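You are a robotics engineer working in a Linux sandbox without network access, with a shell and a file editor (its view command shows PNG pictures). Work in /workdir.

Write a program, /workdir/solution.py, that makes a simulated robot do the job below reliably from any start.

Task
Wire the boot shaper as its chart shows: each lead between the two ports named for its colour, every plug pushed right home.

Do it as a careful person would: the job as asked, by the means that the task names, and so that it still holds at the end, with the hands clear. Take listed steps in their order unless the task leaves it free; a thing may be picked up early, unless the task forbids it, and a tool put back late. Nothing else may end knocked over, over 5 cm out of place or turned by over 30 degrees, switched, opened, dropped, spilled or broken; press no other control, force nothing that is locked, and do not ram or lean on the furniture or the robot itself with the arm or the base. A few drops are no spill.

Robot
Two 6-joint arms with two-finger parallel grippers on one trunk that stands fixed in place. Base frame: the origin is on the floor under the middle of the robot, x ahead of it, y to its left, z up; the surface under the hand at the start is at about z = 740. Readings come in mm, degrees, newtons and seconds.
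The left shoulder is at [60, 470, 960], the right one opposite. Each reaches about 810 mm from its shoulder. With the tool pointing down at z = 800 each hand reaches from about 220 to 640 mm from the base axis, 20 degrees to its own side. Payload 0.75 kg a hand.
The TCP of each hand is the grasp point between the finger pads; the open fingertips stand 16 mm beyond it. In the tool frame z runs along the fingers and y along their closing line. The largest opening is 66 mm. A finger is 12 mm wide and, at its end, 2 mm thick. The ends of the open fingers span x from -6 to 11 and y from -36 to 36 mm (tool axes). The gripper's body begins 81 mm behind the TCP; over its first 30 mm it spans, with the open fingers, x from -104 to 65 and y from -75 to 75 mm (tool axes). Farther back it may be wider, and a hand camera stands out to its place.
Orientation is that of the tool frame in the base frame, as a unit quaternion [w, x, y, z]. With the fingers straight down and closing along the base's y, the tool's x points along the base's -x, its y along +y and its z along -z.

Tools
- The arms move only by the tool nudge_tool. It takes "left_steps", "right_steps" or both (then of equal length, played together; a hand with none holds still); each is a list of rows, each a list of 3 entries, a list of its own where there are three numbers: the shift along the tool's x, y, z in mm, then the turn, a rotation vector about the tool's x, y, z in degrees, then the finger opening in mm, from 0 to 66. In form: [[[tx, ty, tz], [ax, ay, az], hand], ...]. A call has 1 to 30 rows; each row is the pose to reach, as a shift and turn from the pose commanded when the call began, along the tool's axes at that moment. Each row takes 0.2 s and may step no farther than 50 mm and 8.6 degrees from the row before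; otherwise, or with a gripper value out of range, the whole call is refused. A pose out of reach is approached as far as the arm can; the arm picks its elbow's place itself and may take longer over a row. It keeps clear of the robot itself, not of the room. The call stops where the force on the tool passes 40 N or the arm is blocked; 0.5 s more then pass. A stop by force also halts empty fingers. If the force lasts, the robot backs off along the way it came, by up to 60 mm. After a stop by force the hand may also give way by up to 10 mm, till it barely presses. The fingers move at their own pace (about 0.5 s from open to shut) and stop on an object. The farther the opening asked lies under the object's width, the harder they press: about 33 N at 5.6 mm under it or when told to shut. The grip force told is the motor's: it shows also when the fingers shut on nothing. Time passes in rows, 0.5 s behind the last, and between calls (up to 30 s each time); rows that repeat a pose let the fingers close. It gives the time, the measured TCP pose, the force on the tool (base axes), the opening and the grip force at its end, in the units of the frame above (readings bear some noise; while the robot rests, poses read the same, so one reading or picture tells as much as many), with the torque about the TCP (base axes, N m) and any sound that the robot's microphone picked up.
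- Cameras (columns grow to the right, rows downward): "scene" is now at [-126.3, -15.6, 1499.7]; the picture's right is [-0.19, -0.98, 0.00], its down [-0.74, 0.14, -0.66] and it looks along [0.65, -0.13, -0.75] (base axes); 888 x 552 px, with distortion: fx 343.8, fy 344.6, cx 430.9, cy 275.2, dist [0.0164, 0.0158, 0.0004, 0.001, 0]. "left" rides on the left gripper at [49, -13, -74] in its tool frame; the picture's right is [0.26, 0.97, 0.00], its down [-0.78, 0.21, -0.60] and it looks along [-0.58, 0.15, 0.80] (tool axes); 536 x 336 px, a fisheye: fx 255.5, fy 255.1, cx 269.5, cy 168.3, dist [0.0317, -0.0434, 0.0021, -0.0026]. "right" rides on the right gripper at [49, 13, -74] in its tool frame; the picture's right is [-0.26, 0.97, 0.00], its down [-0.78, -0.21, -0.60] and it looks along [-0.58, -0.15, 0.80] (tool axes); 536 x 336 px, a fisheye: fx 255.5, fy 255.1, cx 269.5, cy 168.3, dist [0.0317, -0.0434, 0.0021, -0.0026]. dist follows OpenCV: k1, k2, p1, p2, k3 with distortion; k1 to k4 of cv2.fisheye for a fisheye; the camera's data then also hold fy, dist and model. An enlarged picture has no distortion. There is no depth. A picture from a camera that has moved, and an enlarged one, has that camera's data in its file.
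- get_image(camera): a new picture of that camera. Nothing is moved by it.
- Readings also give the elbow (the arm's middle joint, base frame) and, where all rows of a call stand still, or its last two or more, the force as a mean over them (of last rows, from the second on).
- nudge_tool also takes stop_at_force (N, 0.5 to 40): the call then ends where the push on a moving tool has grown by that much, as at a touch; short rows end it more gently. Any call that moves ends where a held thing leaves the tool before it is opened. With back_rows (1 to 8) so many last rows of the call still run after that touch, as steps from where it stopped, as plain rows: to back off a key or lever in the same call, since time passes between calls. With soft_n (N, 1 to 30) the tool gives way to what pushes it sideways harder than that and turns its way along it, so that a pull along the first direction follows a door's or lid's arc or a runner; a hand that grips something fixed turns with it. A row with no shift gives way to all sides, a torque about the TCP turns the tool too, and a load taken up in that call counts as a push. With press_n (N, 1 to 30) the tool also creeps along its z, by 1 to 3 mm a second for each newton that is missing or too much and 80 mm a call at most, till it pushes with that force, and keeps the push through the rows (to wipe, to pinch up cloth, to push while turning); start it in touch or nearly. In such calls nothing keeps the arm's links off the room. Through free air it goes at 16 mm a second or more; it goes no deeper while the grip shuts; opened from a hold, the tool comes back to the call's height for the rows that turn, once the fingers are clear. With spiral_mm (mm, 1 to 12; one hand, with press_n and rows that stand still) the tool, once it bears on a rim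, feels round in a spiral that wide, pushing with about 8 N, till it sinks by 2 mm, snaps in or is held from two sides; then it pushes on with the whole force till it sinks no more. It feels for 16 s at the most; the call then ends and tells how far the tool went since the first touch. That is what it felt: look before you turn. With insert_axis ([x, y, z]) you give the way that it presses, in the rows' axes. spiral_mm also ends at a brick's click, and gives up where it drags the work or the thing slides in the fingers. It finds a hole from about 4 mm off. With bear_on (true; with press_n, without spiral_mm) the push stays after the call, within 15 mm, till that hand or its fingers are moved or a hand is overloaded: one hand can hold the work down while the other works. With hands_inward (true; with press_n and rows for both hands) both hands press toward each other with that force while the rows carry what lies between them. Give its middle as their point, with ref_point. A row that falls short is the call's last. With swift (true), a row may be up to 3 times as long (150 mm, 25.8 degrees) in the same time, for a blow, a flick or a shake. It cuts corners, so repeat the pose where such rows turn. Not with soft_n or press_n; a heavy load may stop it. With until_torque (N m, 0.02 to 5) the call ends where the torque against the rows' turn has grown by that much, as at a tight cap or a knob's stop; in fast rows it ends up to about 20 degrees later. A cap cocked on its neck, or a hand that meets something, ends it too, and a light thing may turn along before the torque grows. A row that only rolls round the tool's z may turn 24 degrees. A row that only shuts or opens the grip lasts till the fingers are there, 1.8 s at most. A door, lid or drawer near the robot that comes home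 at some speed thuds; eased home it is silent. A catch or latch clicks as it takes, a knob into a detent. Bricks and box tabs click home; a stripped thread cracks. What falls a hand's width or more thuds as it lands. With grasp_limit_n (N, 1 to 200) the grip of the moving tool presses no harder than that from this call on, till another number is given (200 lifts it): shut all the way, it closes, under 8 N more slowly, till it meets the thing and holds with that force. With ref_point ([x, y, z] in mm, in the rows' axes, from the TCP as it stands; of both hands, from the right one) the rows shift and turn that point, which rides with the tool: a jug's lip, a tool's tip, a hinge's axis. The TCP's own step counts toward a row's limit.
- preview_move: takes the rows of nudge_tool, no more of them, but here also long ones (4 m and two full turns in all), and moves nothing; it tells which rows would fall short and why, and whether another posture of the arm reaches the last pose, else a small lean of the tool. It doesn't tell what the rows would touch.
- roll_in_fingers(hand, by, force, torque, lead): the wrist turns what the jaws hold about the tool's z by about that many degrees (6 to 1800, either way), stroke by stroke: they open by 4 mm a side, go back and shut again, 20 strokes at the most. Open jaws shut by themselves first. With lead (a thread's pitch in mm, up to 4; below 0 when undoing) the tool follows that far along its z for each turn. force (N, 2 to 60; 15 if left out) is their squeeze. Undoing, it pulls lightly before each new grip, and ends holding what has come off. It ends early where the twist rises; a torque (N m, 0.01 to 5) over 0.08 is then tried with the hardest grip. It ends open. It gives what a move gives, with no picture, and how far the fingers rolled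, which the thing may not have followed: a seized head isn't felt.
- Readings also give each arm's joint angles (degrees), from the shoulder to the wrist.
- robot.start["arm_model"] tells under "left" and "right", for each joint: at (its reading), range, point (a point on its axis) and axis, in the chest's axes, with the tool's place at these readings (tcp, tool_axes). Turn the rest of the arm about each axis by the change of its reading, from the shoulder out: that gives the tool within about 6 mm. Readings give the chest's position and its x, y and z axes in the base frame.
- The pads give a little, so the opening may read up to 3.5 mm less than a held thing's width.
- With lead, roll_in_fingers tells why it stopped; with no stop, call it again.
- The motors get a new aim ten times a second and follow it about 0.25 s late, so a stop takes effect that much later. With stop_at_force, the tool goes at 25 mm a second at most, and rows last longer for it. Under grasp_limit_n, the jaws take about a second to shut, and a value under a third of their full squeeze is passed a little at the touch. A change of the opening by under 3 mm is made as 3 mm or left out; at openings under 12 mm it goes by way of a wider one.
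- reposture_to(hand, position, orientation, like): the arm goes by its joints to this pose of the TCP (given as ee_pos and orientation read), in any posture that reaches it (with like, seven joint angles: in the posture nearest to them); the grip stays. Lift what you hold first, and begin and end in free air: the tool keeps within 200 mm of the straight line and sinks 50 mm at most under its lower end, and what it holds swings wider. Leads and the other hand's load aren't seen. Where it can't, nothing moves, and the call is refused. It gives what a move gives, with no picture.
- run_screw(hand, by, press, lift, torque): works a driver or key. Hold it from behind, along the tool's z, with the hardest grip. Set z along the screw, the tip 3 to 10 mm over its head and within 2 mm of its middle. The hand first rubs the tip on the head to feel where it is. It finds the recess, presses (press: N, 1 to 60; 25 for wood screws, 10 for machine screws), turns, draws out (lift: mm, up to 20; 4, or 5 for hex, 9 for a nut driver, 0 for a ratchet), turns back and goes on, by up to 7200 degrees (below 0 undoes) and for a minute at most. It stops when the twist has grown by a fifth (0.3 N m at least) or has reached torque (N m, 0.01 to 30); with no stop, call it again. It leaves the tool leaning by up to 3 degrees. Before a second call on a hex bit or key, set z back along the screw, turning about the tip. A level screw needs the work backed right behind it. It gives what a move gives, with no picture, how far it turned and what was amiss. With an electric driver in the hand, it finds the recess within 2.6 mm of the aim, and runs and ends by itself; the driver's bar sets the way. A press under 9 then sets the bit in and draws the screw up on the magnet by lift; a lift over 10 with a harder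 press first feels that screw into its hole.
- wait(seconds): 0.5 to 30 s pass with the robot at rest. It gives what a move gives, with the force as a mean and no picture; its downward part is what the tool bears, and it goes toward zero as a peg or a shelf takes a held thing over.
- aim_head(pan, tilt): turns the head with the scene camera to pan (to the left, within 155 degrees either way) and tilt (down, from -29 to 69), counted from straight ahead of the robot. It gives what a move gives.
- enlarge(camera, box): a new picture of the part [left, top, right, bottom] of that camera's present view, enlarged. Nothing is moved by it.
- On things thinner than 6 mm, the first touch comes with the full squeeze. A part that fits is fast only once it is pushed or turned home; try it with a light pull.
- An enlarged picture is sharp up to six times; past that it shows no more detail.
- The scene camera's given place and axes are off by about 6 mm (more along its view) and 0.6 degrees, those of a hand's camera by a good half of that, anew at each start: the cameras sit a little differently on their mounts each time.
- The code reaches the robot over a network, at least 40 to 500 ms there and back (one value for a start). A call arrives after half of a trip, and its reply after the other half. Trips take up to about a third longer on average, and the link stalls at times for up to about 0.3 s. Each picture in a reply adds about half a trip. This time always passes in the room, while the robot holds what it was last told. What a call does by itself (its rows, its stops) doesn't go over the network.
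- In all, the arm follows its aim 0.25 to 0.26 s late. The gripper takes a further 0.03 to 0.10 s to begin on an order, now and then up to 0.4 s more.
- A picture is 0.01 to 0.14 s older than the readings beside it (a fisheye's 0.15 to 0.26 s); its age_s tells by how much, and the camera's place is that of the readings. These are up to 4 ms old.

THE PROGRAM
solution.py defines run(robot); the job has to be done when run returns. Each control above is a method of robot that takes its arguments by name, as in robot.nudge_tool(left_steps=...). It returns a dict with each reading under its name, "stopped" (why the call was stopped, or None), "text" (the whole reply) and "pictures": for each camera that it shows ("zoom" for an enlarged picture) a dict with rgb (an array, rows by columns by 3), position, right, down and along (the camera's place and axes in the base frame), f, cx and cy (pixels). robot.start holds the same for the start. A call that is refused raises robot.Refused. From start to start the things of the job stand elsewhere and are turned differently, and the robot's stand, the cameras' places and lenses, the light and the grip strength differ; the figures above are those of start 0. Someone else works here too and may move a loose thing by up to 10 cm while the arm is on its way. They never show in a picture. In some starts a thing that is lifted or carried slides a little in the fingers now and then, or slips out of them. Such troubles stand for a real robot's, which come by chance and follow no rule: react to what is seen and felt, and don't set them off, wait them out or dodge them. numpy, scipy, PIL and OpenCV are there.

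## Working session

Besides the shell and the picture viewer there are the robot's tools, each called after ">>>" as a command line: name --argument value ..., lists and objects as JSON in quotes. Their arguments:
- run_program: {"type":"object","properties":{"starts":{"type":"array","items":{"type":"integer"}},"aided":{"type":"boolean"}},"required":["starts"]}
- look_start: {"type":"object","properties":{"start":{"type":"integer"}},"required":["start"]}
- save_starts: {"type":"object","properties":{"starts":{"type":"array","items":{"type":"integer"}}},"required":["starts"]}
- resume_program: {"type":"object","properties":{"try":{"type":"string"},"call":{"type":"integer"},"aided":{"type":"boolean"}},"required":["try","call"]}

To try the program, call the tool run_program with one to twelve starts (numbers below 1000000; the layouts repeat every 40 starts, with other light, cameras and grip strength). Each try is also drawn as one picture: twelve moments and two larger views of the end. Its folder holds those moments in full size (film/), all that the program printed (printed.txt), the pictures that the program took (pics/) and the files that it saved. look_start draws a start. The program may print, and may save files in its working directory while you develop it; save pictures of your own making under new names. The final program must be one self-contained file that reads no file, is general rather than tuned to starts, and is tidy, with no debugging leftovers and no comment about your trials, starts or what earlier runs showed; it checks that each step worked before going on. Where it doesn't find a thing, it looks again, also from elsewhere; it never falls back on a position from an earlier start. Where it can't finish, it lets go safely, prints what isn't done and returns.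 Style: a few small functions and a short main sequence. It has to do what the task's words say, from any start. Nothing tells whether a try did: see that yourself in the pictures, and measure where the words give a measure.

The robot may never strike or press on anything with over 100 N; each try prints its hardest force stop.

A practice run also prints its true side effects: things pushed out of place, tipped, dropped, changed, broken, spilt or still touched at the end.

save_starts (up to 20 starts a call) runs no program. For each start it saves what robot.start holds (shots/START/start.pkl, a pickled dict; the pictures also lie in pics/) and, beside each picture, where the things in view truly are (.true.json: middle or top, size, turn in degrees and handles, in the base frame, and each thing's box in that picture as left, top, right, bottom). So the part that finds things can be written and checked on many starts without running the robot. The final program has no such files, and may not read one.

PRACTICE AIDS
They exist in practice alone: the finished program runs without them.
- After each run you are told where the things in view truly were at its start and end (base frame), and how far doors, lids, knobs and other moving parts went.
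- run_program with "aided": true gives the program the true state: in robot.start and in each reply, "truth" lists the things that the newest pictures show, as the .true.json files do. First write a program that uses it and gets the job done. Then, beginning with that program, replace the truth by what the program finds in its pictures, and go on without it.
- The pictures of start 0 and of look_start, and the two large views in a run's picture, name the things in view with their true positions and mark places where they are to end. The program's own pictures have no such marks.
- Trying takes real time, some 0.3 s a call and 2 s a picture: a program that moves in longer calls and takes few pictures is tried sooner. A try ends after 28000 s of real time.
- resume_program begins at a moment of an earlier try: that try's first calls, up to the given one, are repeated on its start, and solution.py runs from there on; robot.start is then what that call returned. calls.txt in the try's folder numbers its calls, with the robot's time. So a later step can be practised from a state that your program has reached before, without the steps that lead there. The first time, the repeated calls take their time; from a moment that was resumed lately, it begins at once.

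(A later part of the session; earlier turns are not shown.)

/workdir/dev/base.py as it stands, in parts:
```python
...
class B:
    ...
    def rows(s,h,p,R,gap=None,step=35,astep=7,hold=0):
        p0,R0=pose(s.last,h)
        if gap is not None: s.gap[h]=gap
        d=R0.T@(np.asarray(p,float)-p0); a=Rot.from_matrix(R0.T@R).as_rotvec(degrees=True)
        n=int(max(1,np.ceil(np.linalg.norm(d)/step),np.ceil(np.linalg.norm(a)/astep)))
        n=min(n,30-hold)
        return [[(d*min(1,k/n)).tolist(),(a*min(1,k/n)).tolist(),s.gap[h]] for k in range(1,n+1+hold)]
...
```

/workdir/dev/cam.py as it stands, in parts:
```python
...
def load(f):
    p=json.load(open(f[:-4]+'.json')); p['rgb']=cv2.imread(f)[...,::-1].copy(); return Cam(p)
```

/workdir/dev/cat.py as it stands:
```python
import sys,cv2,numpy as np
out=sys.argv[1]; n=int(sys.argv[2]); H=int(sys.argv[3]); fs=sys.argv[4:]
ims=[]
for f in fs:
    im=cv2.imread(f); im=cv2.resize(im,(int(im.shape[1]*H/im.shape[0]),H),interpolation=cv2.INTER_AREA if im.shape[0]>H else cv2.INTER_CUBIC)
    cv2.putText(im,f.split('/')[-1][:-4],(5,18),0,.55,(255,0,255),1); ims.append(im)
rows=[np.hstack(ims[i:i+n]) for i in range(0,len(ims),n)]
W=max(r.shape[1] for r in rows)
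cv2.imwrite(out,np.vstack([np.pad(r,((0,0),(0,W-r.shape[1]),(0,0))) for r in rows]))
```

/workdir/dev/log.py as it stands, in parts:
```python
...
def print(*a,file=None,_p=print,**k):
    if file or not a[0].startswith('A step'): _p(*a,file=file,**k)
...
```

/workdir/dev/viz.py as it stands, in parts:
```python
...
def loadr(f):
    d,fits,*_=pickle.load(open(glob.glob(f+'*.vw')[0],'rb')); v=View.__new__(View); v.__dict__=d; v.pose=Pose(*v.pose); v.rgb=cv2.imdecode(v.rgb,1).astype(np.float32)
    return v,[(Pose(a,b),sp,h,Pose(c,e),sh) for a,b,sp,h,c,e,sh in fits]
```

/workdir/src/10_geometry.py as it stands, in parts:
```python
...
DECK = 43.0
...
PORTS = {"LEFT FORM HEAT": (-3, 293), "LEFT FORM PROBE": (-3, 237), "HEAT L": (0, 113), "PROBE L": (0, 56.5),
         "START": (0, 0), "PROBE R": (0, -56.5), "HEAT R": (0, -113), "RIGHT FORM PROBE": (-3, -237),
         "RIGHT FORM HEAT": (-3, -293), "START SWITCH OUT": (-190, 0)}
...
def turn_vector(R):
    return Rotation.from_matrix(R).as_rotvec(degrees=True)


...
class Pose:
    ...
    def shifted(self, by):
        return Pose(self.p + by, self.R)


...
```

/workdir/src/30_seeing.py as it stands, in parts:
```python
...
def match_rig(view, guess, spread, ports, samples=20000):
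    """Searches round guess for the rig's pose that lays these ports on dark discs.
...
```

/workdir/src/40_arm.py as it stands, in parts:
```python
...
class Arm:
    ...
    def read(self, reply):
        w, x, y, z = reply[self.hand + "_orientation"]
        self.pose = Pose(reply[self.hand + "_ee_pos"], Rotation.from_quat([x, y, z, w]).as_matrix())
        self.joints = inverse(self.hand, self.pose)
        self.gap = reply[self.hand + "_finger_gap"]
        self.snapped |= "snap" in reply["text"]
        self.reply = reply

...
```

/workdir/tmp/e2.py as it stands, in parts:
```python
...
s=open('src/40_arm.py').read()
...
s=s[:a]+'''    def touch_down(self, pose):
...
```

```bash
cd /workdir && cat src/70* src/90*; cat dev/log.py; cat build.sh
```

```text
# ---------------------------------------------------------------- handling a plug

PUSHES = [(12, 0, 0), (20, 0, 0), (25, 0, 0), (29, 0, 0), (32, 0, 0), (32, 5, 0), (32, -5, 0)]
GIVE = 0.15  # mm to a newton that the arm bends without its readings showing it
SHOULDER_GRIP = (-26.5, 0, 0)
LOOSE = 4  # N: a squeeze that lets a plug swivel between the fingers


def find_plug(arm, colour, guess):
    """The lying plug as the hand's camera shows it round about guess, or None. It may stand on its pin's tip."""
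    view = arm.look()
    ray = unit(guess.p - view.pose.p)
    guesses = [pose @ Pose(R=about(1, pitch)) for depth, pitch in ((8, 0), (0, 0), (-8, 0), (-8, 20), (-14, 42))
               for pose in swung(guess.shifted(depth * ray))]
    pose, rating = sight(view, colour, guesses, arm.fingers(), (3, 2, 4, 3, 6, 4))
    return level(pose) if rating @ WEIGHTS > 2.2 and angle(level(pose).R[:, 0], guess.R[:, 0]) < 30 else None


def find_cable(cell, arm, colour, guess):
    """The piece of cable nearest to guess that the hand's camera shows, or None."""
    view, grid = arm.look(), plane(guess.p[:2] - 70, guess.p[:2] + 70, guess.p[2])
    pieces = [Pose(piece.p, axes(piece.R[:, 0] * np.sign(piece.R[:, 0] @ guess.R[:, 0]), UP))
              for piece in cable_poses(grid[cell.trace(view, grid, arm.fingers())[colour] > 0])]
    return cheapest((distance(piece.p, guess.p) + angle(piece.R[:, 0], guess.R[:, 0]) / 2, piece) for piece in pieces
                    if angle(piece.R[:, 0], guess.R[:, 0]) < 35)[1]


def pick(cell, arm, move):
    """Closes in on the move's target under the hand's camera and takes it. Returns how far off it lay."""
    grasp, seen, colour = move.grasp, move.target, move.grasp.colour
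    arm.opening = grasp.opening
    cell.travel(arm, seen @ grasp.tool @ Pose((0, 0, -BACK)))
    for back in (25, 0):
        seen = find_cable(cell, arm, colour, seen) if move.by_cable else find_plug(arm, colour, seen)
        if seen is None or distance(seen.p, move.target.p) > 50:
            cell.misses.append((colour, move.target))
            raise Trouble("it is not where it was seen")
        arm.glide((seen @ grasp.tool @ Pose((0, 0, -back))).shifted(10 * UP), step=15)
    cell.shifts.append(cell.shift + seen.p - move.target.p)
    arm.touch_down(seen @ grasp.tool)
    arm.grip(0)
    if arm.gap > 1.45 * WIDTH[colour] or arm.gap < 2 and grasp.rear < CABLE and not move.by_cable:
        raise Trouble(f"the fingers closed to {arm.gap} mm")
    return (seen.p - move.target.p) * (1, 1, 0)


def lift(arm):
    arm.glide((arm.pose @ Pose((0, 0, -20))).shifted(25 * UP))


def set_down(cell, arm, spot):
    """Carries what the hand holds to this tool pose and presses it on the bench, held so loosely that it lies flat."""
    cell.travel(arm, spot.shifted(45 * UP), load=np.array([0, 0, 45]))
    arm.glide(spot.shifted(18 * UP))
    arm.grip(0, LOOSE)
    arm.touch_down(spot)


def let_go(arm, colour):
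    """Opens the fingers and draws them off along their length."""
    arm.grip(min(max(arm.gap + 4, WIDTH[colour] + 13), 66))
    arm.glide(arm.pose @ Pose((0, 0, -55)), step=12, free=False)


def find_port(cell, view, port):
    """The port's disc in the hand's picture, told from its neighbours by the pattern of the free ports."""
    names = [port] + [name for name in PORTS if name != port and name not in cell.home]
    matches = [match_rig(view, cell.rig.shifted((0, y, 0)), (15, 12, 10, 2, 2, 3), names) for y in (-28, 0, 28)]
    discs = [(rig @ Pose((*PORTS[port], DECK)), np.tanh(2 * contrasts).sum()) for rig, contrasts in matches]
    return max(discs, key=lambda found: found[1] - (distance(found[0].p, cell.port(port).p) / 70) ** 2)[0]


class Insertion:
    """A plug in the fingers and the port that it goes into, both as the hand's camera last showed them."""

    def __init__(self, cell, arm, colour, port):
        self.cell, self.arm, self.colour, self.port, self.pin = cell, arm, colour, port, PIN[colour]
        self.held, self.disc, self.azimuth = Grasp(colour).tool.inv, cell.port(port), None

    def tool(self, gap):
        """The tool's pose that holds the plug upright over its hole, this far from home."""
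        return upright(self.disc, self.azimuth, gap) @ self.held.inv

    def offset(self, x):
        """Where this point of the plug's axis is, from the middle of the disc."""
        return self.disc.inv(self.arm.pose(self.held((x, 0, 0))))

    def gap(self):
        return self.offset(HALF_BODY)[2]

    def check_grip(self):
        if self.arm.gap < 2:
            raise Trouble("the plug slipped out of the fingers")

    def see_hold(self):
        """Finds how the plug lies in the fingers, and tells whether it can go into the port like that."""
        self.check_grip()
        arm = self.arm
        guesses = [arm.pose @ self.held @ Pose((-d, 0, d), about(1, pitch)) for d in (-6, 0, 6, 12) for pitch in (-12, 0, 12, 24)]
        pose, rating = sight(arm.look(), self.colour, guesses, arm.fingers(), (3, 1.5, 3, 3, 6, 2))
        self.held = arm.pose.inv @ pose
        return rating @ WEIGHTS > 2.2 and 28 < angle(self.held.R[:, 0], UP) < 70 and self.held.inv(PAD)[0] < 8

    def look(self, spread=1.2, box=(150, 0, 390, 260)):
        """Follows the plug and the disc in a new picture."""
        arm, shape, shown = self.arm, plug_shape(self.colour), self.gap() + HALF_BODY - 1
        view, side = arm.look(box), spread if arm.opening else 0.7
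        plug, _ = fit(view, shape, arm.pose @ self.held, (spread, side, spread, 1, 2 * spread, 1.5 * side), arm.fingers(),
                      keep=lambda points: points[:, 0] < shown)
        self.held, hiding = arm.pose.inv @ plug, arm.fingers() + [plug(part) for part, _ in shape]
        self.disc, shares = fit(view, DISC, self.disc, (spread + 2, spread + 2, spread + 2, 2.5, 2.5, 0.1), hiding)
        if shares[0] < 0.4 and self.gap() > self.pin:
            raise Trouble("the port is not to be seen")

    def approach(self):
        """Carries the plug to just over its port."""
        arm, cell = self.arm, self.cell
        self.azimuth = stance(cell, arm.hand, self.port, self.held)[1]
        if self.azimuth is None:
            raise Trouble("the hand cannot get at the port")
        cell.travel(arm, self.tool(0) @ Pose((0, 25, -110)), load=self.held((HALF_BODY + self.pin, 0, 0)))
        self.check_grip()
        self.disc = find_port(cell, arm.look(None), self.port)
        self.look(2.5, (110, 0, 430, 260))
        arm.glide(self.tool(self.pin + 14).shifted(-10 * heading(self.azimuth)))
        self.look(1.5)

    def align(self, ahead):
        """Brings the pin's tip just over the hole, or this far beyond it."""
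        shift = ahead * heading(self.azimuth)
        for _ in range(4):
            self.arm.glide(self.tool(self.pin + 3).shifted(shift), step=5)
            self.check_grip()
            self.look()
            if np.linalg.norm((self.offset(HALF_BODY + self.pin) - shift @ self.disc.R)[:2]) < 1.3:
                break
        return shift

    def enter(self):
        """Puts the pin into the hole, trying a little nearer and farther where it lands on the rim."""
        for ahead in (0, 0, 1.2, -1.2, 2.2, -2.2):
            shift = self.align(ahead)
            tool = self.tool(self.pin - 8).shifted(shift)
            self.arm.glide(tool, step=2, free=False)
            for force in (6, 14):
                self.arm.push(tool, -force * UP)
                self.look(2)
                if self.gap() < self.pin - 5 or self.arm.snapped:
                    return True
                if self.gap() > self.pin - 2:
                    break
        return False

    def sliding(self, since):
        """Whether the fingers have slid along the plug since they held it so, or would meet the deck before it is home."""
        tips = self.disc.inv(self.tool(0)(np.vstack([part for part, _ in finger_shape(self.arm.gap)])))
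        return tips[:, 2].min() < 1 or (self.held.inv(PAD) - since.inv(PAD))[0] > 7

    def seat(self):
        """Pushes the plug down its hole, harder and harder and at last with a wiggle, until it snaps home."""
        arm, entry, held, down = self.arm, self.arm.pose, self.held, -self.disc.R[:, 2]
        for force, *sway in PUSHES:
            if arm.snapped or self.gap() > self.pin or self.sliding(held):
                break
            depth = (arm.pose.p - entry.p) @ down + max(self.gap() - self.pin / 3, 0) + GIVE * force
            arm.push(entry.shifted(depth * down), np.r_[sway, 0] + force * down)
            self.look(2)
        arm.relax()

    def take_neck(self):
        """Leaves the plug standing in its hole and takes it by the neck, so that the fingers bear on its shoulders."""
        arm, R = self.arm, self.tool(0).R
        plug = upright(self.disc, self.azimuth, np.clip(self.gap(), 0, self.pin - 5))
        arm.grip(WIDTH[self.colour] + 12)
        for _ in range(4):
            arm.glide(Pose(plug(SHOULDER_GRIP) - R @ PAD, R), step=5)
            self.held = arm.pose.inv @ plug
            self.look(2.5)
            plug = arm.pose @ self.held
            if np.abs(self.held.inv(PAD) - SHOULDER_GRIP).max() < 1.8:
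                break
        arm.grip(0)
        self.held = arm.pose.inv @ plug
        self.look(2.5)

    def run(self):
        self.arm.snapped = False
        self.approach()
        try:
            for _ in range(4):
                if self.gap() > self.pin - 2:
                    if not self.enter():
                        break
                else:
                    self.take_neck()
                self.seat()
                if self.arm.snapped:
                    return
            raise Trouble(f"the plug did not go home in {self.port}")
        finally:
            if self.arm.snapped:
                self.cell.home.add(self.port)
                let_go(self.arm, self.colour)
            else:
                self.arm.glide(self.tool(self.pin + 20), step=5, free=False)


# ---------------------------------------------------------------- the job

MOST_MOVES = 50


def next_lead(cell):
    """The lead to work on: one that is half done, else one that no other lies over; one that gives trouble waits."""
    todo = [colour for colour in CHART if cell.open_ports(colour)]

    def rank(colour):
        covering = sum(lies_over(cell.cables[other], cell.cables[colour]) for other in todo if other != colour)
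        return cell.tries[colour] // 7, len(cell.open_ports(colour)), covering

    return min(todo, key=rank)


def choose_move(cell, colour):
    """The next move for this lead, from the head's pictures or else from the hands'."""
    cell.confirm(colour)
    move = Plan(cell, colour).plug_move()
    if move is None and not cell.loose[colour] and cell.tries[colour] % 2:
        cell.search(colour)
        move = Plan(cell, colour).plug_move()
    return move or Plan(cell, colour).tug()


def carry_out(cell, arm, move):
    colour = move.grasp.colour
    spot = (move.spot or move.target @ move.grasp.tool).shifted(pick(cell, arm, move))
    if not move.port:
        lift(arm)
        set_down(cell, arm, spot)
        return let_go(arm, colour)
    for flatten in (move.spot is not None, True):
        if flatten:
            lift(arm)
            set_down(cell, arm, spot)
            arm.grip(0)
        lift(arm)
        insertion = Insertion(cell, arm, colour, move.port)
        if insertion.see_hold():
            return insertion.run()
    raise Trouble("the plug lies askew in the fingers")


def recover(cell, arm, move):
    """Lays down what the hand still holds in the air, and clears the hand."""
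    try:
        if arm.opening == 0 and arm.gap > 2 and arm.pose.p[2] > move.target.p[2] + 30:
            set_down(cell, arm, move.spot or move.target @ move.grasp.tool)
    finally:
        let_go(arm, move.grasp.colour)


def advance(cell):
    """Looks over the bench and takes one lead a step on."""
    cell.survey()
    colour = next_lead(cell)
    cell.tries[colour] += 1
    move = choose_move(cell, colour)
    if move is None:
        raise Trouble(f"no way to take the {colour} lead")
    cell.taken.append(move.target @ move.grasp.tool)
    try:
        carry_out(cell, cell.arms[move.hand], move)
    except (Trouble, cell.robot.Refused):
        recover(cell, cell.arms[move.hand], move)
        raise


def attempt(step, cell):
    """Runs a step and tells whether it worked."""
    try:
        step(cell)
    except (Trouble, cell.robot.Refused) as trouble:
        print(f"A step failed: {trouble}")
        return False
    return True


def run(robot):
    cell = Cell(robot)
    if any(attempt(Cell.prepare, cell) for _ in range(2)):
        for _ in range(MOST_MOVES):
            if len(cell.home) < len(PORTS):
                attempt(advance, cell)
    attempt(Cell.clear, cell)
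    for colour in CHART:
        for port in cell.open_ports(colour):
            print(f"Not done: the {colour} lead is not home in {port}.")


# ================= dev logging (monkeypatches; not part of the final program)
import pickle, time as _time, traceback
np.set_printoptions(precision=1,suppress=True,linewidth=250)
_L=open('log.txt','w',buffering=1); _S={'n':0,'t':0,'truth':None,'fits':[],'col':'red','real':_time.time()}
def log(*a): print(f"{_S['t']:6.1f}",*a,file=_L)
def _f(p):
    if p is None: return 'None'
    return f"({p.p[0]:.0f},{p.p[1]:.0f},{p.p[2]:.0f} y{np.degrees(np.arctan2(p.R[1,0],p.R[0,0])):.0f} p{np.degrees(np.arcsin(p.R[2,0])):.0f})"
def _tr(col):
    return ' '.join(f"{np.array(x['centre']).astype(int).tolist()}t{x.get('tilt')}" for x in (_S['truth'] or []) if x['name']==col+' plug')
class _Spy:
    def __init__(s,r): s._r=r
    def __getattr__(s,k):
        v=getattr(s._r,k)
        if k in('start','Refused') or not callable(v): return v
        def call(**kw):
            r=v(**kw); _S['t']=r.get('t',_S['t'])
            if r.get('pictures') and 'truth' in r: _S['truth']=r['truth']
            ex=[l for l in r['text'].split('\n') if not l.startswith(('t:','left_','right_','chest','head','left joints','right joints','stops so far'))]
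            if ex and (k not in('enlarge','get_image') or 'heard' in r['text']): log('     !',' | '.join(ex).replace('; the commanded pose now lies on the row\'s line, as far along as the tool got','').replace('the force on the tool','F').replace('; the commanded pose is now the measured one','').replace('(the readings are from after the stop)','').replace('F changed by as much as was asked','touch')[:260])
            return r
        return call
def _save(view,tag,items,marks=()):
    _S['n']+=1; name=f"v{_S['n']:03d}_{_S['col']}_{tag}"
    im=(255*(view.rgb[...,::-1]/255)**.7).astype(np.uint8).copy()
    for shape,pose,hid,col in items:
        for q in view.project(pose(outline(view,shape,pose,hid)[0]))[::2]: cv2.circle(im,(int(q[0]*16),int(q[1]*16)),14,col,-1,cv2.LINE_AA,4)
    for p,col in marks:
        q=view.project(p)
        if np.abs(q).max()<5000: cv2.drawMarker(im,(int(q[0]),int(q[1])),col,cv2.MARKER_CROSS,7)
    cv2.imwrite(name+'.jpg',im)
    d=dict(view.__dict__); d['pose']=(view.pose.p,view.pose.R); d['rgb']=cv2.imencode('.png',view.rgb.astype(np.uint8))[1]
    pickle.dump((d,[(g.p,g.R,sp,h,r.p,r.R,sh) for _,g,sp,h,r,sh in _S['fits']],_S.pop('extra',None)),open(name+'.vw','wb'))
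    _S['fits'].clear()
    return name[:4]
_fit=fit
def fit(view,shape,guess,spread,hiding=(),**k):
    r=_fit(view,shape,guess,spread,hiding,**k); _S['view']=view; _S['fits'].append((shape,guess,spread,hiding,r[0],r[1])); return r
def _wrap(owner,name,after=None,before=None,always=False):
    f=owner[name] if isinstance(owner,dict) else getattr(owner,name)
    def g(*a,**k):
        if before: before(*a,**k)
        try: r=f(*a,**k)
        except Exception:
            if always: after(None,*a,**k)
            raise
        if after: after(r,*a,**k)
        return r
    if isinstance(owner,dict): owner[name]=g
    else: setattr(owner,name,g)
_G=globals(); _clear=lambda *a,**k:_S['fits'].clear()
_wrap(Arm,'look',lambda r,*a,**k:_S.__setitem__('view',r))
def _a_sight(r,view,colour,guesses,hiding=(),spread=None):
    p,s=r; _S['rating']=s
    if spread:
        guess=guesses[10] if len(guesses)>16 else guesses[5]; _S['extra']=(guess.p,guess.R,hiding)
        _S['vn']=_save(view,'sight' if len(guesses)>16 else 'held',[(plug_shape(colour),p,hiding,(255,255,0) if s@WEIGHTS>2.2 else (0,0,255))])
        if len(guesses)>16: log('   sight',_S['vn'],_f(p),'d',p.p-guess.p,np.round(s*100).astype(int))
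    else: _S.setdefault('conf',[]).append(f"{_f(p)}{s@WEIGHTS:.1f}/{s[0]:.2f}")
_wrap(_G,'sight',_a_sight,_clear)
def _a_cable(r,cell,arm,colour,guess):
    _S['extra']=(guess.p,guess.R,arm.fingers())
    log('   cable',_save(_S['view'],'cable',[],[(guess.p,(0,0,255))]+([(r((x,0,0)),(255,255,0)) for x in (-8,0,8)] if r else [])),_f(r),'guess',_f(guess))
_wrap(_G,'find_cable',_a_cable)
def _heldtxt(I,sh):
    d=Grasp(I.colour).tool@I.held; return f"pad {I.held.inv(PAD)} tilt {angle(I.held.R[:,0],UP):.0f} rot {turn_vector(d.R).round().astype(int)} {np.round(sh*100).astype(int)}"
_wrap(Insertion,'see_hold',lambda r,I:log('   held',_S['vn'],r,_heldtxt(I,_S['rating']),'gap',I.arm.gap))
def _a_look(r,I,*a,**k):
    if not _S['fits'] or _S['fits'][-1][0] is not DISC: return
    sh,g,sp,h,p,s=_S['fits'][-1]; P=I.arm.pose@I.held; hf=_S['fits'][-2]
    log('   look',_save(_S['view'],'disc',[(sh,p,h,(0,0,255)),(hf[0],hf[4],hf[3],(255,255,0))]),_heldtxt(I,hf[5]),'disc d',p.p-g.p,int(s[0]*100),'tip',I.offset(14+I.pin)[:2],'gap %.1f'%I.gap(),'lean',(-(p.inv@P).R[:2,0]*57.3).round().astype(int),'tz',[(int(x['centre'][2]),x.get('tilt')) for x in (_S['truth'] or []) if x['name']==I.colour+' plug' and np.hypot(*(np.array(x['centre'])-p.p)[:2])<60])
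_wrap(Insertion,'look',_a_look,_clear,True)
_wrap(Arm,'push',lambda r,arm,pose,force:log('    push',np.round(force).astype(int),'err',arm.pose.p-pose.p,'F',arm.reply[arm.hand+'_contact_force'],'g',arm.gap))
_wrap(Insertion,'enter',lambda r,I:log('  ENTERED',r,'az',I.azimuth,'q',I.arm.joints.astype(int)))
_wrap(Insertion,'run',lambda r,I:log('INSERTED',I.port,I.port in I.cell.home,'true',_tr(I.colour)))
_mr=match_rig
def match_rig(*a,**k):
    r=_mr(*a,**k); _S.setdefault('rigs',[]).append(r); return r
def _a_port(r,cell,view,port):
    ms=[(rig((*PORTS[port],DECK))-cell.port(port).p,np.tanh(2*c).sum()) for rig,c in _S['rigs'][-3:]]
    _S['extra']=(cell.rig.p,cell.rig.R,port,set(cell.home))
    log('   port',_save(view,'port',[],[(r((*(np.array(PORTS[n])-PORTS[port]),0)),(0,0,255) if n==port else (255,255,0)) for n in PORTS]),port,'off',r.p-cell.port(port).p,' '.join(f"{o[1]:.0f}:{s:.2f}" for o,s in ms))
_wrap(_G,'find_port',_a_port)
_wrap(Arm,'calibrate',lambda r,a:log('calib',a.hand,a.camera_error,np.round(max(f[5].sum() for f in _S['fits']),2),_save(_S['view'],'cal',[(finger_shape(a.gap),a.pose@Pose(a.camera_error),(),(255,255,0))])),_clear)
def _a_follow(r,a,route,*x,**k):
    g=forward(a.hand,route[-1]); e=a.pose.p-g.p
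    if np.linalg.norm(e)>(6 if len(route)<8 else 14) and 'stop_at_force' not in k: log('     move',len(route),a.pose.p,'err',e,'rot',turn_vector(a.pose.R@g.R.T),'sag',a.sag,'' if k.get('free',True) else 'touch')
_wrap(Arm,'follow',_a_follow)
_wrap(Arm,'touch_down',lambda r,a,p:log('    down',a.pose.p,'err',a.pose.p-p.p,'F',a.reply[a.hand+'_contact_force'],'dt %.1f'%(_S['t']-_S['t0']),'g',a.gap),lambda *a:_S.__setitem__('t0',_S['t']))
_wrap(Arm,'grip',lambda r,a,o,sq=200:log('     grip',round(o),sq,'->',a.gap,a.reply[a.hand+'_finger_force'],a.pose.p))
def _a_lead(r,c): _S['col']=r
_wrap(_G,'next_lead',_a_lead)
def _a_confirm(r,c,colour,view=None):
    n=_save(view or c.view,'scene',[(plug_shape(k),p,(),(255,0,255) if k!=colour else (255,255,0)) for k in c.loose for p in c.loose[k]])
    log('SURVEY' if view is None else 'SEARCH',n,colour,' '.join(_f(p) for p in c.loose[colour]),'| true',_tr(colour))
    log('   conf',' '.join(_S.pop('conf',[])))
_wrap(Cell,'confirm',_a_confirm)
def _a_best(r,c,colour):
    if r: log('PLAN',r.hand,'CABLE'*r.by_cable,_f(r.target),f"t{r.grasp.tilt}/{r.grasp.turned}{'' if r.grasp.rear==BODY else 'r%d'%r.grasp.rear} c{r.grasp.cost:.0f} ->",_f(r.spot@(Grasp(colour) if r.port else r.grasp.squared).tool.inv) if r.spot else '',r.port or '')
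_wrap(_G,'choose_move',_a_best)
_wrap(Insertion,'take_neck',None,lambda *a:log('  NECK'))
_wrap(_G,'recover',None,lambda *a:log('  RECOVER',repr(__import__('sys').exc_info()[1])[:150]))
_adv=advance
def advance(cell):
    try:
        cell.clear()
        pickle.dump((cell.home,cell.tries,cell.shift,cell.shifts,(cell.rig.p,cell.rig.R),{h:(a.sag,a.camera_error,a.opening) for h,a in cell.arms.items()}),open(f"state_{_S['t']:.1f}.pkl",'wb'))
        _adv(cell)
    except Exception as e:
        log('TROUBLE',repr(e)[:200])
        if not isinstance(e,Trouble):
            log(traceback.format_exc())
            if not isinstance(e,cell.robot.Refused): raise
        _S['bad']=_S.get('bad',0)+(.3 if 'no way' in repr(e) else 1)
        if _S['bad']>=_S.get('cap',7): raise _Enough()
        raise Trouble('')
    if sum(cell.tries.values())>=28 and len(cell.home)<10: raise _Enough()
class _Enough(Exception): pass
def print(*a,file=None,_p=print,**k):
    if file or not a[0].startswith('A step'): _p(*a,file=file,**k)
_run=run
def run(robot):
    try: _run(_Spy(robot))
    except _Enough: log('CAPPED')
    except Exception: log('CRASH',traceback.format_exc()); print('CRASH',traceback.format_exc()[-600:])
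    log('END real',int(_time.time()-_S['real']))
#!/bin/bash
# ./build.sh        -> clean solution.py ;  ./build.sh log [extra files] -> with dev logging
cd /workdir
if [ "$1" = log ]; then shift; cat src/*.py dev/log.py "$@" > solution.py; else cat src/*.py > solution.py; fi
python -c "import ast;ast.parse(open('solution.py').read())" && wc -l solution.py
```

```bash
cd /workdir && ls runs | tail -30 && cat dev/t32.py && cat dev/viz.py && cat dev/seg.sh && cat dev/before.py && cat dev/ed.py && ls runs/025*/*_port.jpg | wc -l
```

```text
018_start7
019_start0
019_start18
019_start31
019_start5
019_start7
020_start0
021_start18
021_start31
021_start5
021_start7
022_start7
023_start0
023_start12
023_start18
023_start22
023_start31
023_start36
023_start5
023_start7
024_start0
024_start31
025_start0
025_start12
025_start18
025_start22
025_start31
025_start36
025_start5
025_start9
exec(open('dev/viz.py').read())
import re
rows=[]
for d in sorted(glob.glob('runs/02[345]_*')):
    port=None
    for l in open(d+'/log.txt'):
        p=l.split()
        if len(p)<3: continue
        if p[1]=='PLAN': hand=p[2]
        if p[1]=='port':
            pv=p[2]; ex=pickle.load(open(glob.glob(f'{d}/{pv}*.vw')[0],'rb'))[2]; port=Pose(ex[0],ex[1])((*PORTS[ex[2]],DECK)); off=np.array([float(x) for x in re.search(r'off \[(.*?)\]',l).group(1).split()]); looks=[]
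        if p[1]=='look' and port is not None: looks.append(p[2])
        if p[1]=='ENTERED':
            disc=pickle.load(open(glob.glob(f'{d}/{looks[-1]}*.vw')[0],'rb'))[1][-1][4]
            rows.append((d,pv,hand,ex[2],off,disc-port))
for h in HANDS:
    R=[r for r in rows if r[2]==h and abs(r[5][1])<30]; A=np.array([r[4] for r in R]); B=np.array([r[5] for r in R])
    print(h,len(R),'far mean',A.mean(0),'sd',A.std(0),'max',np.abs(A).max(0),'| near mean',B.mean(0),'sd',B.std(0),'min',B.min(0),'max',B.max(0))
for r in rows:
    if abs(r[5][1])>12 or abs(r[4][1])>17: print(r)
pickle.dump(rows,open('tmp/ports.pkl','wb'))
import glob,pickle,json
for _f in sorted(glob.glob('/workdir/src/[1-8]*.py')): exec(compile(open(_f).read(),_f,'exec'))
np.set_printoptions(precision=2,suppress=True,linewidth=170)
def loadv(f):
    if f.endswith('.pkl'): return View(list(pickle.load(open(f,'rb'))['pictures'].values())[0])
    p=json.load(open(f[:-4]+'.json')); p['rgb']=cv2.imread(f)[...,::-1]; return View(p)
def draw(v,items,scale=2,gamma=.6,im=None):
    if im is None: im=cv2.resize((255*(v.rgb[...,::-1]/255)**gamma).astype(np.uint8),None,fx=scale,fy=scale,interpolation=cv2.INTER_CUBIC)
    for shape,pose,hid,col in items:
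        P,n,k=outline(v,shape,pose,hid)
        for q in (v.project(pose(P))+.5)*scale-.5: cv2.circle(im,(int(q[0]*16),int(q[1]*16)),16,col,-1,cv2.LINE_AA,4)
    return im
def grid(ims,n,out,H=None):
    if H: ims=[cv2.resize(i,(int(i.shape[1]*H/i.shape[0]),H),interpolation=cv2.INTER_AREA) for i in ims]
    h=max(i.shape[0] for i in ims); ims=[np.pad(i,((0,h-i.shape[0]),(0,0),(0,0))) for i in ims]
    rows=[np.hstack(ims[i:i+n]) for i in range(0,len(ims),n)]; W=max(r.shape[1] for r in rows)
    cv2.imwrite(out,np.vstack([np.pad(r,((0,0),(0,W-r.shape[1]),(0,0))) for r in rows]))
def tool(r,h):
    q=r[h+'_orientation']; return Pose(r[h+'_ee_pos'],Rotation.from_quat([q[1],q[2],q[3],q[0]]).as_matrix())
def loadw(f):
    v=View.__new__(View); v.__dict__=pickle.load(open(f,'rb')); v.pose=Pose(*v.pose); return v
def loadr(f):
    d,fits,*_=pickle.load(open(glob.glob(f+'*.vw')[0],'rb')); v=View.__new__(View); v.__dict__=d; v.pose=Pose(*v.pose); v.rgb=cv2.imdecode(v.rgb,1).astype(np.float32)
    return v,[(Pose(a,b),sp,h,Pose(c,e),sh) for a,b,sp,h,c,e,sh in fits]
#!/bin/bash
# seg.sh run t0 t1 [grep]
awk -v a=$2 -v b=$3 '$1>=a && $1<=b' runs/$1/log.txt | sed 's/  */ /g; s/\[ /[/g; s/ \]/]/g; s/\. / /g; s/\.\]/]/g' | grep -E "${4:-.}" | cut -c1-190
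import sys,re,glob,subprocess
# before.py PATTERN kind maxn runs... : montage of the last picture(s) before each matching RECOVER/TROUBLE line
pat,back,maxn=sys.argv[1],int(sys.argv[2]),int(sys.argv[3]); files=[]
for d in sys.argv[4:]:
    vs=[]; n=0
    for l in open(d+'/log.txt'):
        m=re.search(r' (v\d\d\d)',l)
        if m: vs.append((m.group(1),l.strip()))
        if 'RECOVER' in l and re.search(pat,l) and n<maxn:
            n+=1
            for v,line in vs[-back:]: files+=glob.glob(f'{d}/{v}*.jpg'); print(d[-2:],re.sub(' +',' ',line)[:110])
subprocess.run(['python','dev/cat.py','tmp/a.png','6','300']+files)
def sub(f,a,b,n=1):
    import glob
    f=glob.glob('/workdir/src/'+f+'*')[0] if not '/' in f else '/workdir/'+f
    s=open(f).read(); assert s.count(a)==n,(f,a,s.count(a)); open(f,'w').write(s.replace(a,b))
87
```

```bash
cd /workdir && python dev/t32.py 2>&1 | tail -40 | cut -c1-200; grep -h " port v" runs/025_start18/log.txt runs/025_start12/log.txt | sed 's/  */ /g' | cut -c1-120
```

```text
left 85 far mean [ 1.75 -0.86  2.5 ] sd [ 8.7  10.67  5.43] max [34.4 31.4 14. ] | near mean [-1.19 -1.21  3.89] sd [7.39 8.98 3.03] min [-26.6  -29.72  -1.87] max [12.4  15.62 11.23]
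right 67 far mean [1.08 4.43 0.28] sd [10.06 12.26  5.76] max [30.  25.8 22.1] | near mean [-3.72  4.52  2.35] sd [9.43 9.39 3.67] min [-23.82  -9.12  -3.25] max [23.5  22.02 15.13]
('runs/023_start0', 'v054', 'right', 'PROBE L', array([-11.2,  22.1,   2.4]), array([-12.82,  15.97,   2.22]))
('runs/023_start0', 'v072', 'right', 'RIGHT FORM HEAT', array([-12.7,  19.4,  -0.3]), array([-7.19, 15.87, -2.37]))
('runs/023_start0', 'v084', 'right', 'HEAT R', array([-7.8, 23.7, -1.2]), array([-10.44,  16.03,  -0.65]))
('runs/023_start0', 'v096', 'right', 'RIGHT FORM PROBE', array([-4.3, 22.6, -4.8]), array([-12.17,  14.29,  -3.25]))
('runs/023_start0', 'v163', 'left', 'START SWITCH OUT', array([-12. ,  -6.8,  -1.8]), array([-10.02, -17.35,   0.22]))
('runs/023_start0', 'v173', 'left', 'START', array([ -3.3, -18.4,   5.4]), array([ -5.77, -16.49,   6.44]))
('runs/023_start0', 'v245', 'left', 'LEFT FORM PROBE', array([  0.4, -17.9,   3.8]), array([ -3.99, -21.52,   6.3 ]))
('runs/023_start18', 'v097', 'left', 'PROBE L', array([ 9.8, 15.8,  3.1]), array([ 1.72, 15.22,  4.24]))
('runs/023_start31', 'v030', 'right', 'RIGHT FORM HEAT', array([13.2, 25.8, -8.6]), array([-7.32, 22.02, -0.76]))
('runs/023_start31', 'v058', 'right', 'RIGHT FORM PROBE', array([-10.1,  23.3,   2.7]), array([-11.87,  21.47,   0.6 ]))
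('runs/023_start31', 'v089', 'right', 'PROBE L', array([-12.5,  21.4,   1.9]), array([-15.61,  17.35,   1.21]))
('runs/023_start31', 'v165', 'right', 'PROBE R', array([-1.8, 19.1,  0. ]), array([-12.48,  15.41,   1.99]))
('runs/023_start31', 'v197', 'right', 'START', array([-5. , 18.1,  4.9]), array([-11.03,  13.44,   3.25]))
('runs/023_start31', 'v217', 'right', 'START', array([-4.2, 16.3,  0.9]), array([-22.45,  15.92,   3.84]))
('runs/023_start31', 'v233', 'right', 'HEAT R', array([-4.9, 19.8,  0.6]), array([-12.9 ,  14.32,   0.87]))
('runs/023_start7', 'v049', 'left', 'HEAT R', array([ 5. , 13.9, -1.2]), array([-0.42, 12.08, -0.86]))
('runs/023_start7', 'v082', 'left', 'PROBE L', array([-0.5, 17.4,  2.6]), array([-0.16, 11.96,  2.26]))
('runs/024_start0', 'v032', 'right', 'PROBE L', array([-14.3,  21.4,  -3.7]), array([-14.38,  16.3 ,  -1.15]))
('runs/025_start0', 'v028', 'right', 'RIGHT FORM PROBE', array([ 9.3, 19.4, -3.7]), array([-4.14, 21.16, -1.39]))
('runs/025_start0', 'v040', 'right', 'PROBE R', array([-6.2, 18.7, -0.8]), array([-12.94,  15.16,   0.39]))
('runs/025_start0', 'v055', 'right', 'PROBE L', array([-18.3,  24.1,   0.5]), array([-20.6 ,  17.13,   0.66]))
('runs/025_start0', 'v068', 'left', 'LEFT FORM PROBE', array([ -3.2, -24.4,   5.6]), array([ -8.05, -22.53,   6.01]))
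('runs/025_start0', 'v107', 'right', 'HEAT R', array([-8.1, 22.4, -1.6]), array([-14.17,  15.6 ,   0.53]))
('runs/025_start12', 'v052', 'right', 'PROBE R', array([ 0.7, 45.5, -5.4]), array([-2.45, 49.29, -0.07]))
('runs/025_start18', 'v019', 'left', 'HEAT L', array([ 7.7, 19.4,  2.3]), array([ 3.08, 15.62,  4.21]))
('runs/025_start31', 'v031', 'right', 'RIGHT FORM HEAT', array([ 1.6, 25. , -3.4]), array([-7.57, 21.94,  0.16]))
('runs/025_start31', 'v056', 'right', 'RIGHT FORM PROBE', array([-7.7, 22.5, -0.3]), array([-14.4 ,  21.67,   0.74]))
('runs/025_start31', 'v068', 'right', 'PROBE R', array([-2.5, 15.5,  4.2]), array([-9.08, 16.11,  3.3 ]))
('runs/025_start36', 'v007', 'left', 'LEFT FORM HEAT', array([ -1.3, -18.5,  -4.6]), array([-12.91, -20.48,   1.24]))
('runs/025_start9', 'v007', 'left', 'LEFT FORM HEAT', array([-15.1, -31.4,  14. ]), array([ -5.27, -29.72,   7.89]))
('runs/025_start9', 'v019', 'left', 'HEAT L', array([ -4.8, -22.2,  12.3]), array([-13.3 , -16.23,  11.23]))
('runs/025_start9', 'v106', 'left', 'LEFT FORM PROBE', array([ 32.9, -20. , -11.9]), array([  4.16, -14.16,   9.48]))
 46.5 port v007 LEFT FORM HEAT off [-1.8 1.2 5.1] -0:1.96 1:1.97 2:1.96
 127.0 port v019 HEAT L off [ 7.7 19.4 2.3] -37:3.79 19:5.72 20:5.72
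 197.9 port v032 RIGHT FORM HEAT off [-3.3 6.9 -3.2] 7:3.79 6:4.18 7:4.21
 276.9 port v044 HEAT R off [-5.8 4.1 -3.4] -52:3.62 4:4.41 4:4.34
 338.7 port v054 RIGHT FORM PROBE off [ -8.8 -50.2 -4.3] -50:3.67 8:2.85 9:2.84
 405.6 port v061 RIGHT FORM PROBE off [ -2.8 -46.9 -3.9] -47:3.66 6:2.90 9:2.90
 474.5 port v068 RIGHT FORM PROBE off [ -4.4 -48.8 -4.5] -49:3.61 4:2.83 7:2.82
 545.4 port v075 PROBE R off [-3.3 0.9 -1.7] 4:4.53 1:4.63 2:4.58
 611.5 port v087 RIGHT FORM PROBE off [ -3.4 -48.7 -3.9] -49:2.71 6:1.91 6:1.91
 680.3 port v094 RIGHT FORM PROBE off [ -3. -51.8 -4.6] -52:2.65 3:1.88 5:1.88
 757.9 port v101 RIGHT FORM PROBE off [ -5.9 -53.2 -4.6] -53:2.67 4:1.87 6:1.86
 854.2 port v108 PROBE L off [ 3.9 15.8 5.3] -39:1.93 15:2.93 16:2.95
 937.2 port v126 LEFT FORM PROBE off [16.2 12. 1.3] 8:0.97 12:1.85 13:1.83
1005.5 port v139 START SWITCH OUT off [ -3.2 -15. 1.7] -20:1.96 -15:1.93 -2:1.88
1081.7 port v151 START off [ 9.3 9.2 10.8] -44:1.63 9:1.51 12:1.49
1154.4 port v162 RIGHT FORM PROBE off [-2.6 -6. 12.2] -9:0.94 -6:0.95 2:0.89
 56.2 port v007 LEFT FORM HEAT off [6.9 8.9 0.6] 6:1.91 8:1.92 9:1.94
 208.4 port v024 HEAT L off [9.9 5.5 4.4] 5:5.62 5:5.75 7:5.75
 339.7 port v039 RIGHT FORM PROBE off [-6.5 -5.6 -7.6] -7:5.65 -6:5.67 -4:5.60
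 435.1 port v052 PROBE R off [ 0.7 45.5 -5.4] -11:4.49 -10:4.51 45:5.59
 529.5 port v062 START SWITCH OUT off [ 2.6 -7.4 7.9] -14:3.54 -7:3.56 -7:3.56
 811.4 port v091 PROBE L off [7.1 6.3 1.1] 5:3.73 6:3.76 7:3.75
 884.2 port v101 LEFT FORM PROBE off [4.5 1. 2.6] 1:0.84 1:0.92 41:1.23
 958.6 port v108 LEFT FORM PROBE off [-2.5 0.1 8.3] 0:0.97 4:0.97 10:0.97
1063.7 port v130 RIGHT FORM HEAT off [ -7.6 -12. -7.4] -13:2.74 -12:2.76 46:1.85
```

```bash
cd /workdir && python dev/cat.py tmp/a.png 3 336 runs/025_start18/v054*.jpg runs/025_start12/v052*.jpg runs/025_start18/v151*.jpg runs/025_start18/v019*.jpg runs/025_start12/v101*.jpg runs/025_start9/v007*.jpg
```

```text
(no output)
```

View /workdir/tmp/a.png

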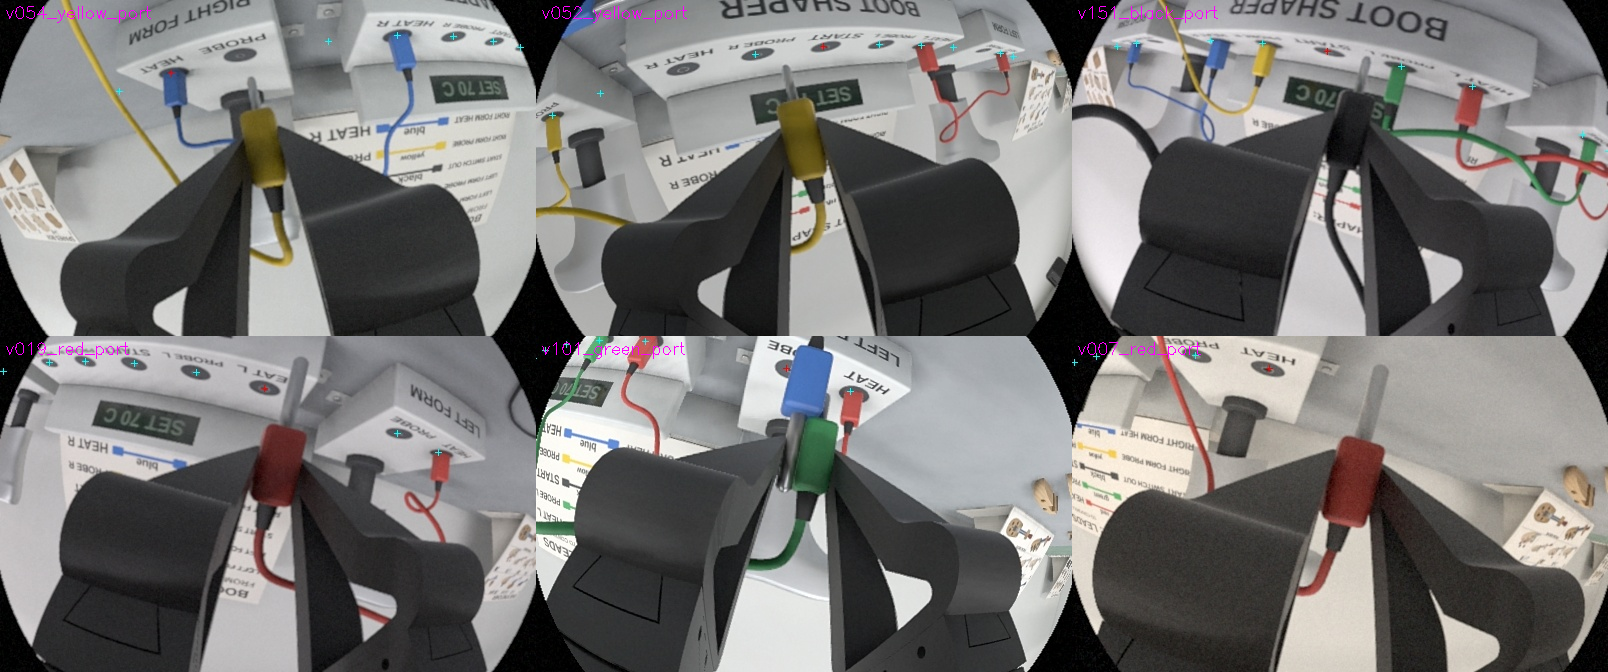

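```bash
cd /workdir && cat > dev/t33.py <<'EOF'
exec(open('dev/viz.py').read())
import sys,time
from multiprocessing import Pool
files=sorted(glob.glob('runs/02[345]_*/v*_port.vw'))
def job(f):
    v,_=loadr(f[:-3]); p,R,port,home=pickle.load(open(f,'rb'))[2]; rig=Pose(p,R)
    names=sorted(PORTS,key=lambda n:n!=port); P=rig((*PORTS[port],DECK))
    out=[]
    for y in (-56,-28,0,28,56):
        r,c=match_rig(v,rig.shifted((0,y,0)),(15,12,10,2,2,3),names)
        out.append((r((*PORTS[port],DECK))-P,np.tanh(2*c),turn_vector(r.R@rig.R.T)))
    return f,port,home,out
if __name__=='__main__':
    with Pool(2) as p: res=p.map(job,files)
    pickle.dump(res,open('tmp/ports2.pkl','wb'))
EOF
time OMP_NUM_THREADS=1 python dev/t33.py
cat > dev/t34.py <<'EOF'
import pickle,numpy as np
np.set_printoptions(precision=1,suppress=True,linewidth=200)
res=pickle.load(open('tmp/ports2.pkl','rb')); rows=[]
for f,port,home,out in res:
    sc=[(c.sum()-(np.hypot(*o[:2])/45)**2,o,c,r) for o,c,r in out]
    sc.sort(key=lambda s:-s[0]); b=sc[0]
    other=[s for s in sc if np.linalg.norm(s[1]-b[1])>35]
    rows.append((b[0]-(other[0][0] if other else -9),f,port,b,other[0] if other else None))
rows.sort(key=lambda r:r[0])
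print(len(rows),'max |y|',max(abs(r[3][1][1]) for r in rows))
for m,f,port,b,o in rows[:16]: print(f'{m:.2f}',f[5:22],port,b[1],'%.1f'%b[2].sum(),'t%.1f'%b[2][0],'|',o[1],'%.1f'%o[2].sum())
print('target weak:',[(r[1][5:22],round(r[3][2][0],1)) for r in rows if r[3][2][0]<.7])
EOF
python dev/t34.py
```

```text
184 max |y| 31.372941960903745
0.47 025_start36/v007_ LEFT FORM HEAT [ -1.3 -18.5  -4.6] 1.0 t1.0 | [-4.6 37.4 -4. ] 1.0
0.51 025_start9/v007_r LEFT FORM HEAT [-15.1 -31.4  14. ] 2.2 t1.0 | [24.7  9.3 -4.3] 1.4
0.56 025_start0/v085_b RIGHT FORM HEAT [-8.4 15.3 -3.4] 0.8 t0.8 | [-10.6 -36.4  -0.3] 0.8
0.63 023_start31/v143_ RIGHT FORM PROBE [ 9.7 17.4 -4.1] 1.9 t0.9 | [-11.4 -22.3   5. ] 1.4
0.71 025_start0/v028_y RIGHT FORM PROBE [ 9.3 19.4 -3.7] 1.9 t1.0 | [ -1.  -27.7   4.8] 1.4
0.84 023_start31/v155_ RIGHT FORM PROBE [ 1.7 23.5 -0.4] 2.5 t0.8 | [  1.4 -29.7   0.5] 1.8
0.96 025_start0/v079_b RIGHT FORM HEAT [  9.   16.4 -12. ] 1.4 t0.8 | [-10.9 -33.7  -2.2] 0.9
1.05 025_start0/v068_g LEFT FORM PROBE [ -7.3 -22.6   9.3] 2.1 t0.9 | [-7.9 33.2  8.8] 1.4
1.08 023_start31/v030_ RIGHT FORM HEAT [13.2 25.8 -8.6] 2.1 t0.7 | [  9.2 -35.4  -9.3] 1.3
1.08 025_start31/v031_ RIGHT FORM HEAT [ 1.6 25.  -3.4] 2.0 t0.8 | [  2.3 -33.6  -6.5] 1.2
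1.11 025_start0/v107_b HEAT R [-11.8  21.6  -0.2] 5.3 t0.8 | [-10.8 -34.1  -3.4] 4.5
1.12 023_start31/v058_ RIGHT FORM PROBE [-9.6 22.6  2.3] 3.7 t0.9 | [-10.6 -31.2   3.8] 2.9
1.13 025_start31/v056_ RIGHT FORM PROBE [-7.2 22.2  0.8] 2.0 t0.9 | [ -8.9 -33.    0.3] 1.2
1.14 025_start9/v187_b START [3.7 5.9 3.7] 2.1 t-0.0 | [  5.3 -36.6  -4.7] 1.6
1.16 025_start9/v099_g LEFT FORM PROBE [-15.3 -18.9  13. ] 2.7 t1.0 | [-16.6  30.6  13.9] 1.9
1.19 023_start0/v072_b RIGHT FORM HEAT [-12.7  19.4  -0.3] 2.8 t0.8 | [ -7.1 -31.4  -3.9] 1.8
target weak: [('025_start9/v187_b', np.float32(-0.0)), ('025_start9/v168_b', np.float32(-0.0)), ('025_start0/v100_b', np.float32(0.7)), ('025_start9/v031_b', np.float32(-0.0)), ('023_start31/v197_', np.float32(0.6)), ('025_start9/v043_b', np.float32(0.5)), ('023_start5/v237_g', np.float32(0.7)), ('025_start9/v193_b', np.float32(0.0))]
real	5m20.842s
user	8m3.350s
sys	1m4.842s
```

```bash
cd /workdir && python dev/cat.py tmp/a.png 3 336 runs/025_start36/v007*.jpg runs/025_start0/v085*.jpg runs/023_start31/v143*.jpg runs/025_start0/v028*.jpg runs/025_start0/v079*.jpg runs/025_start9/v187*.jpg; grep -h ENTERED runs/025*/log.txt | sed 's/.*az //; s/ q.*//' | sort -n | uniq -c | tr '\n' ' '
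```

```text
      1 -100       3 -90       3 -85       1 -30       1 -25       1 -20       4 -15       3 -10       3 -5      30 0       4 5       1 10       3 15       6 20       3 25       1 30       1 35 
```

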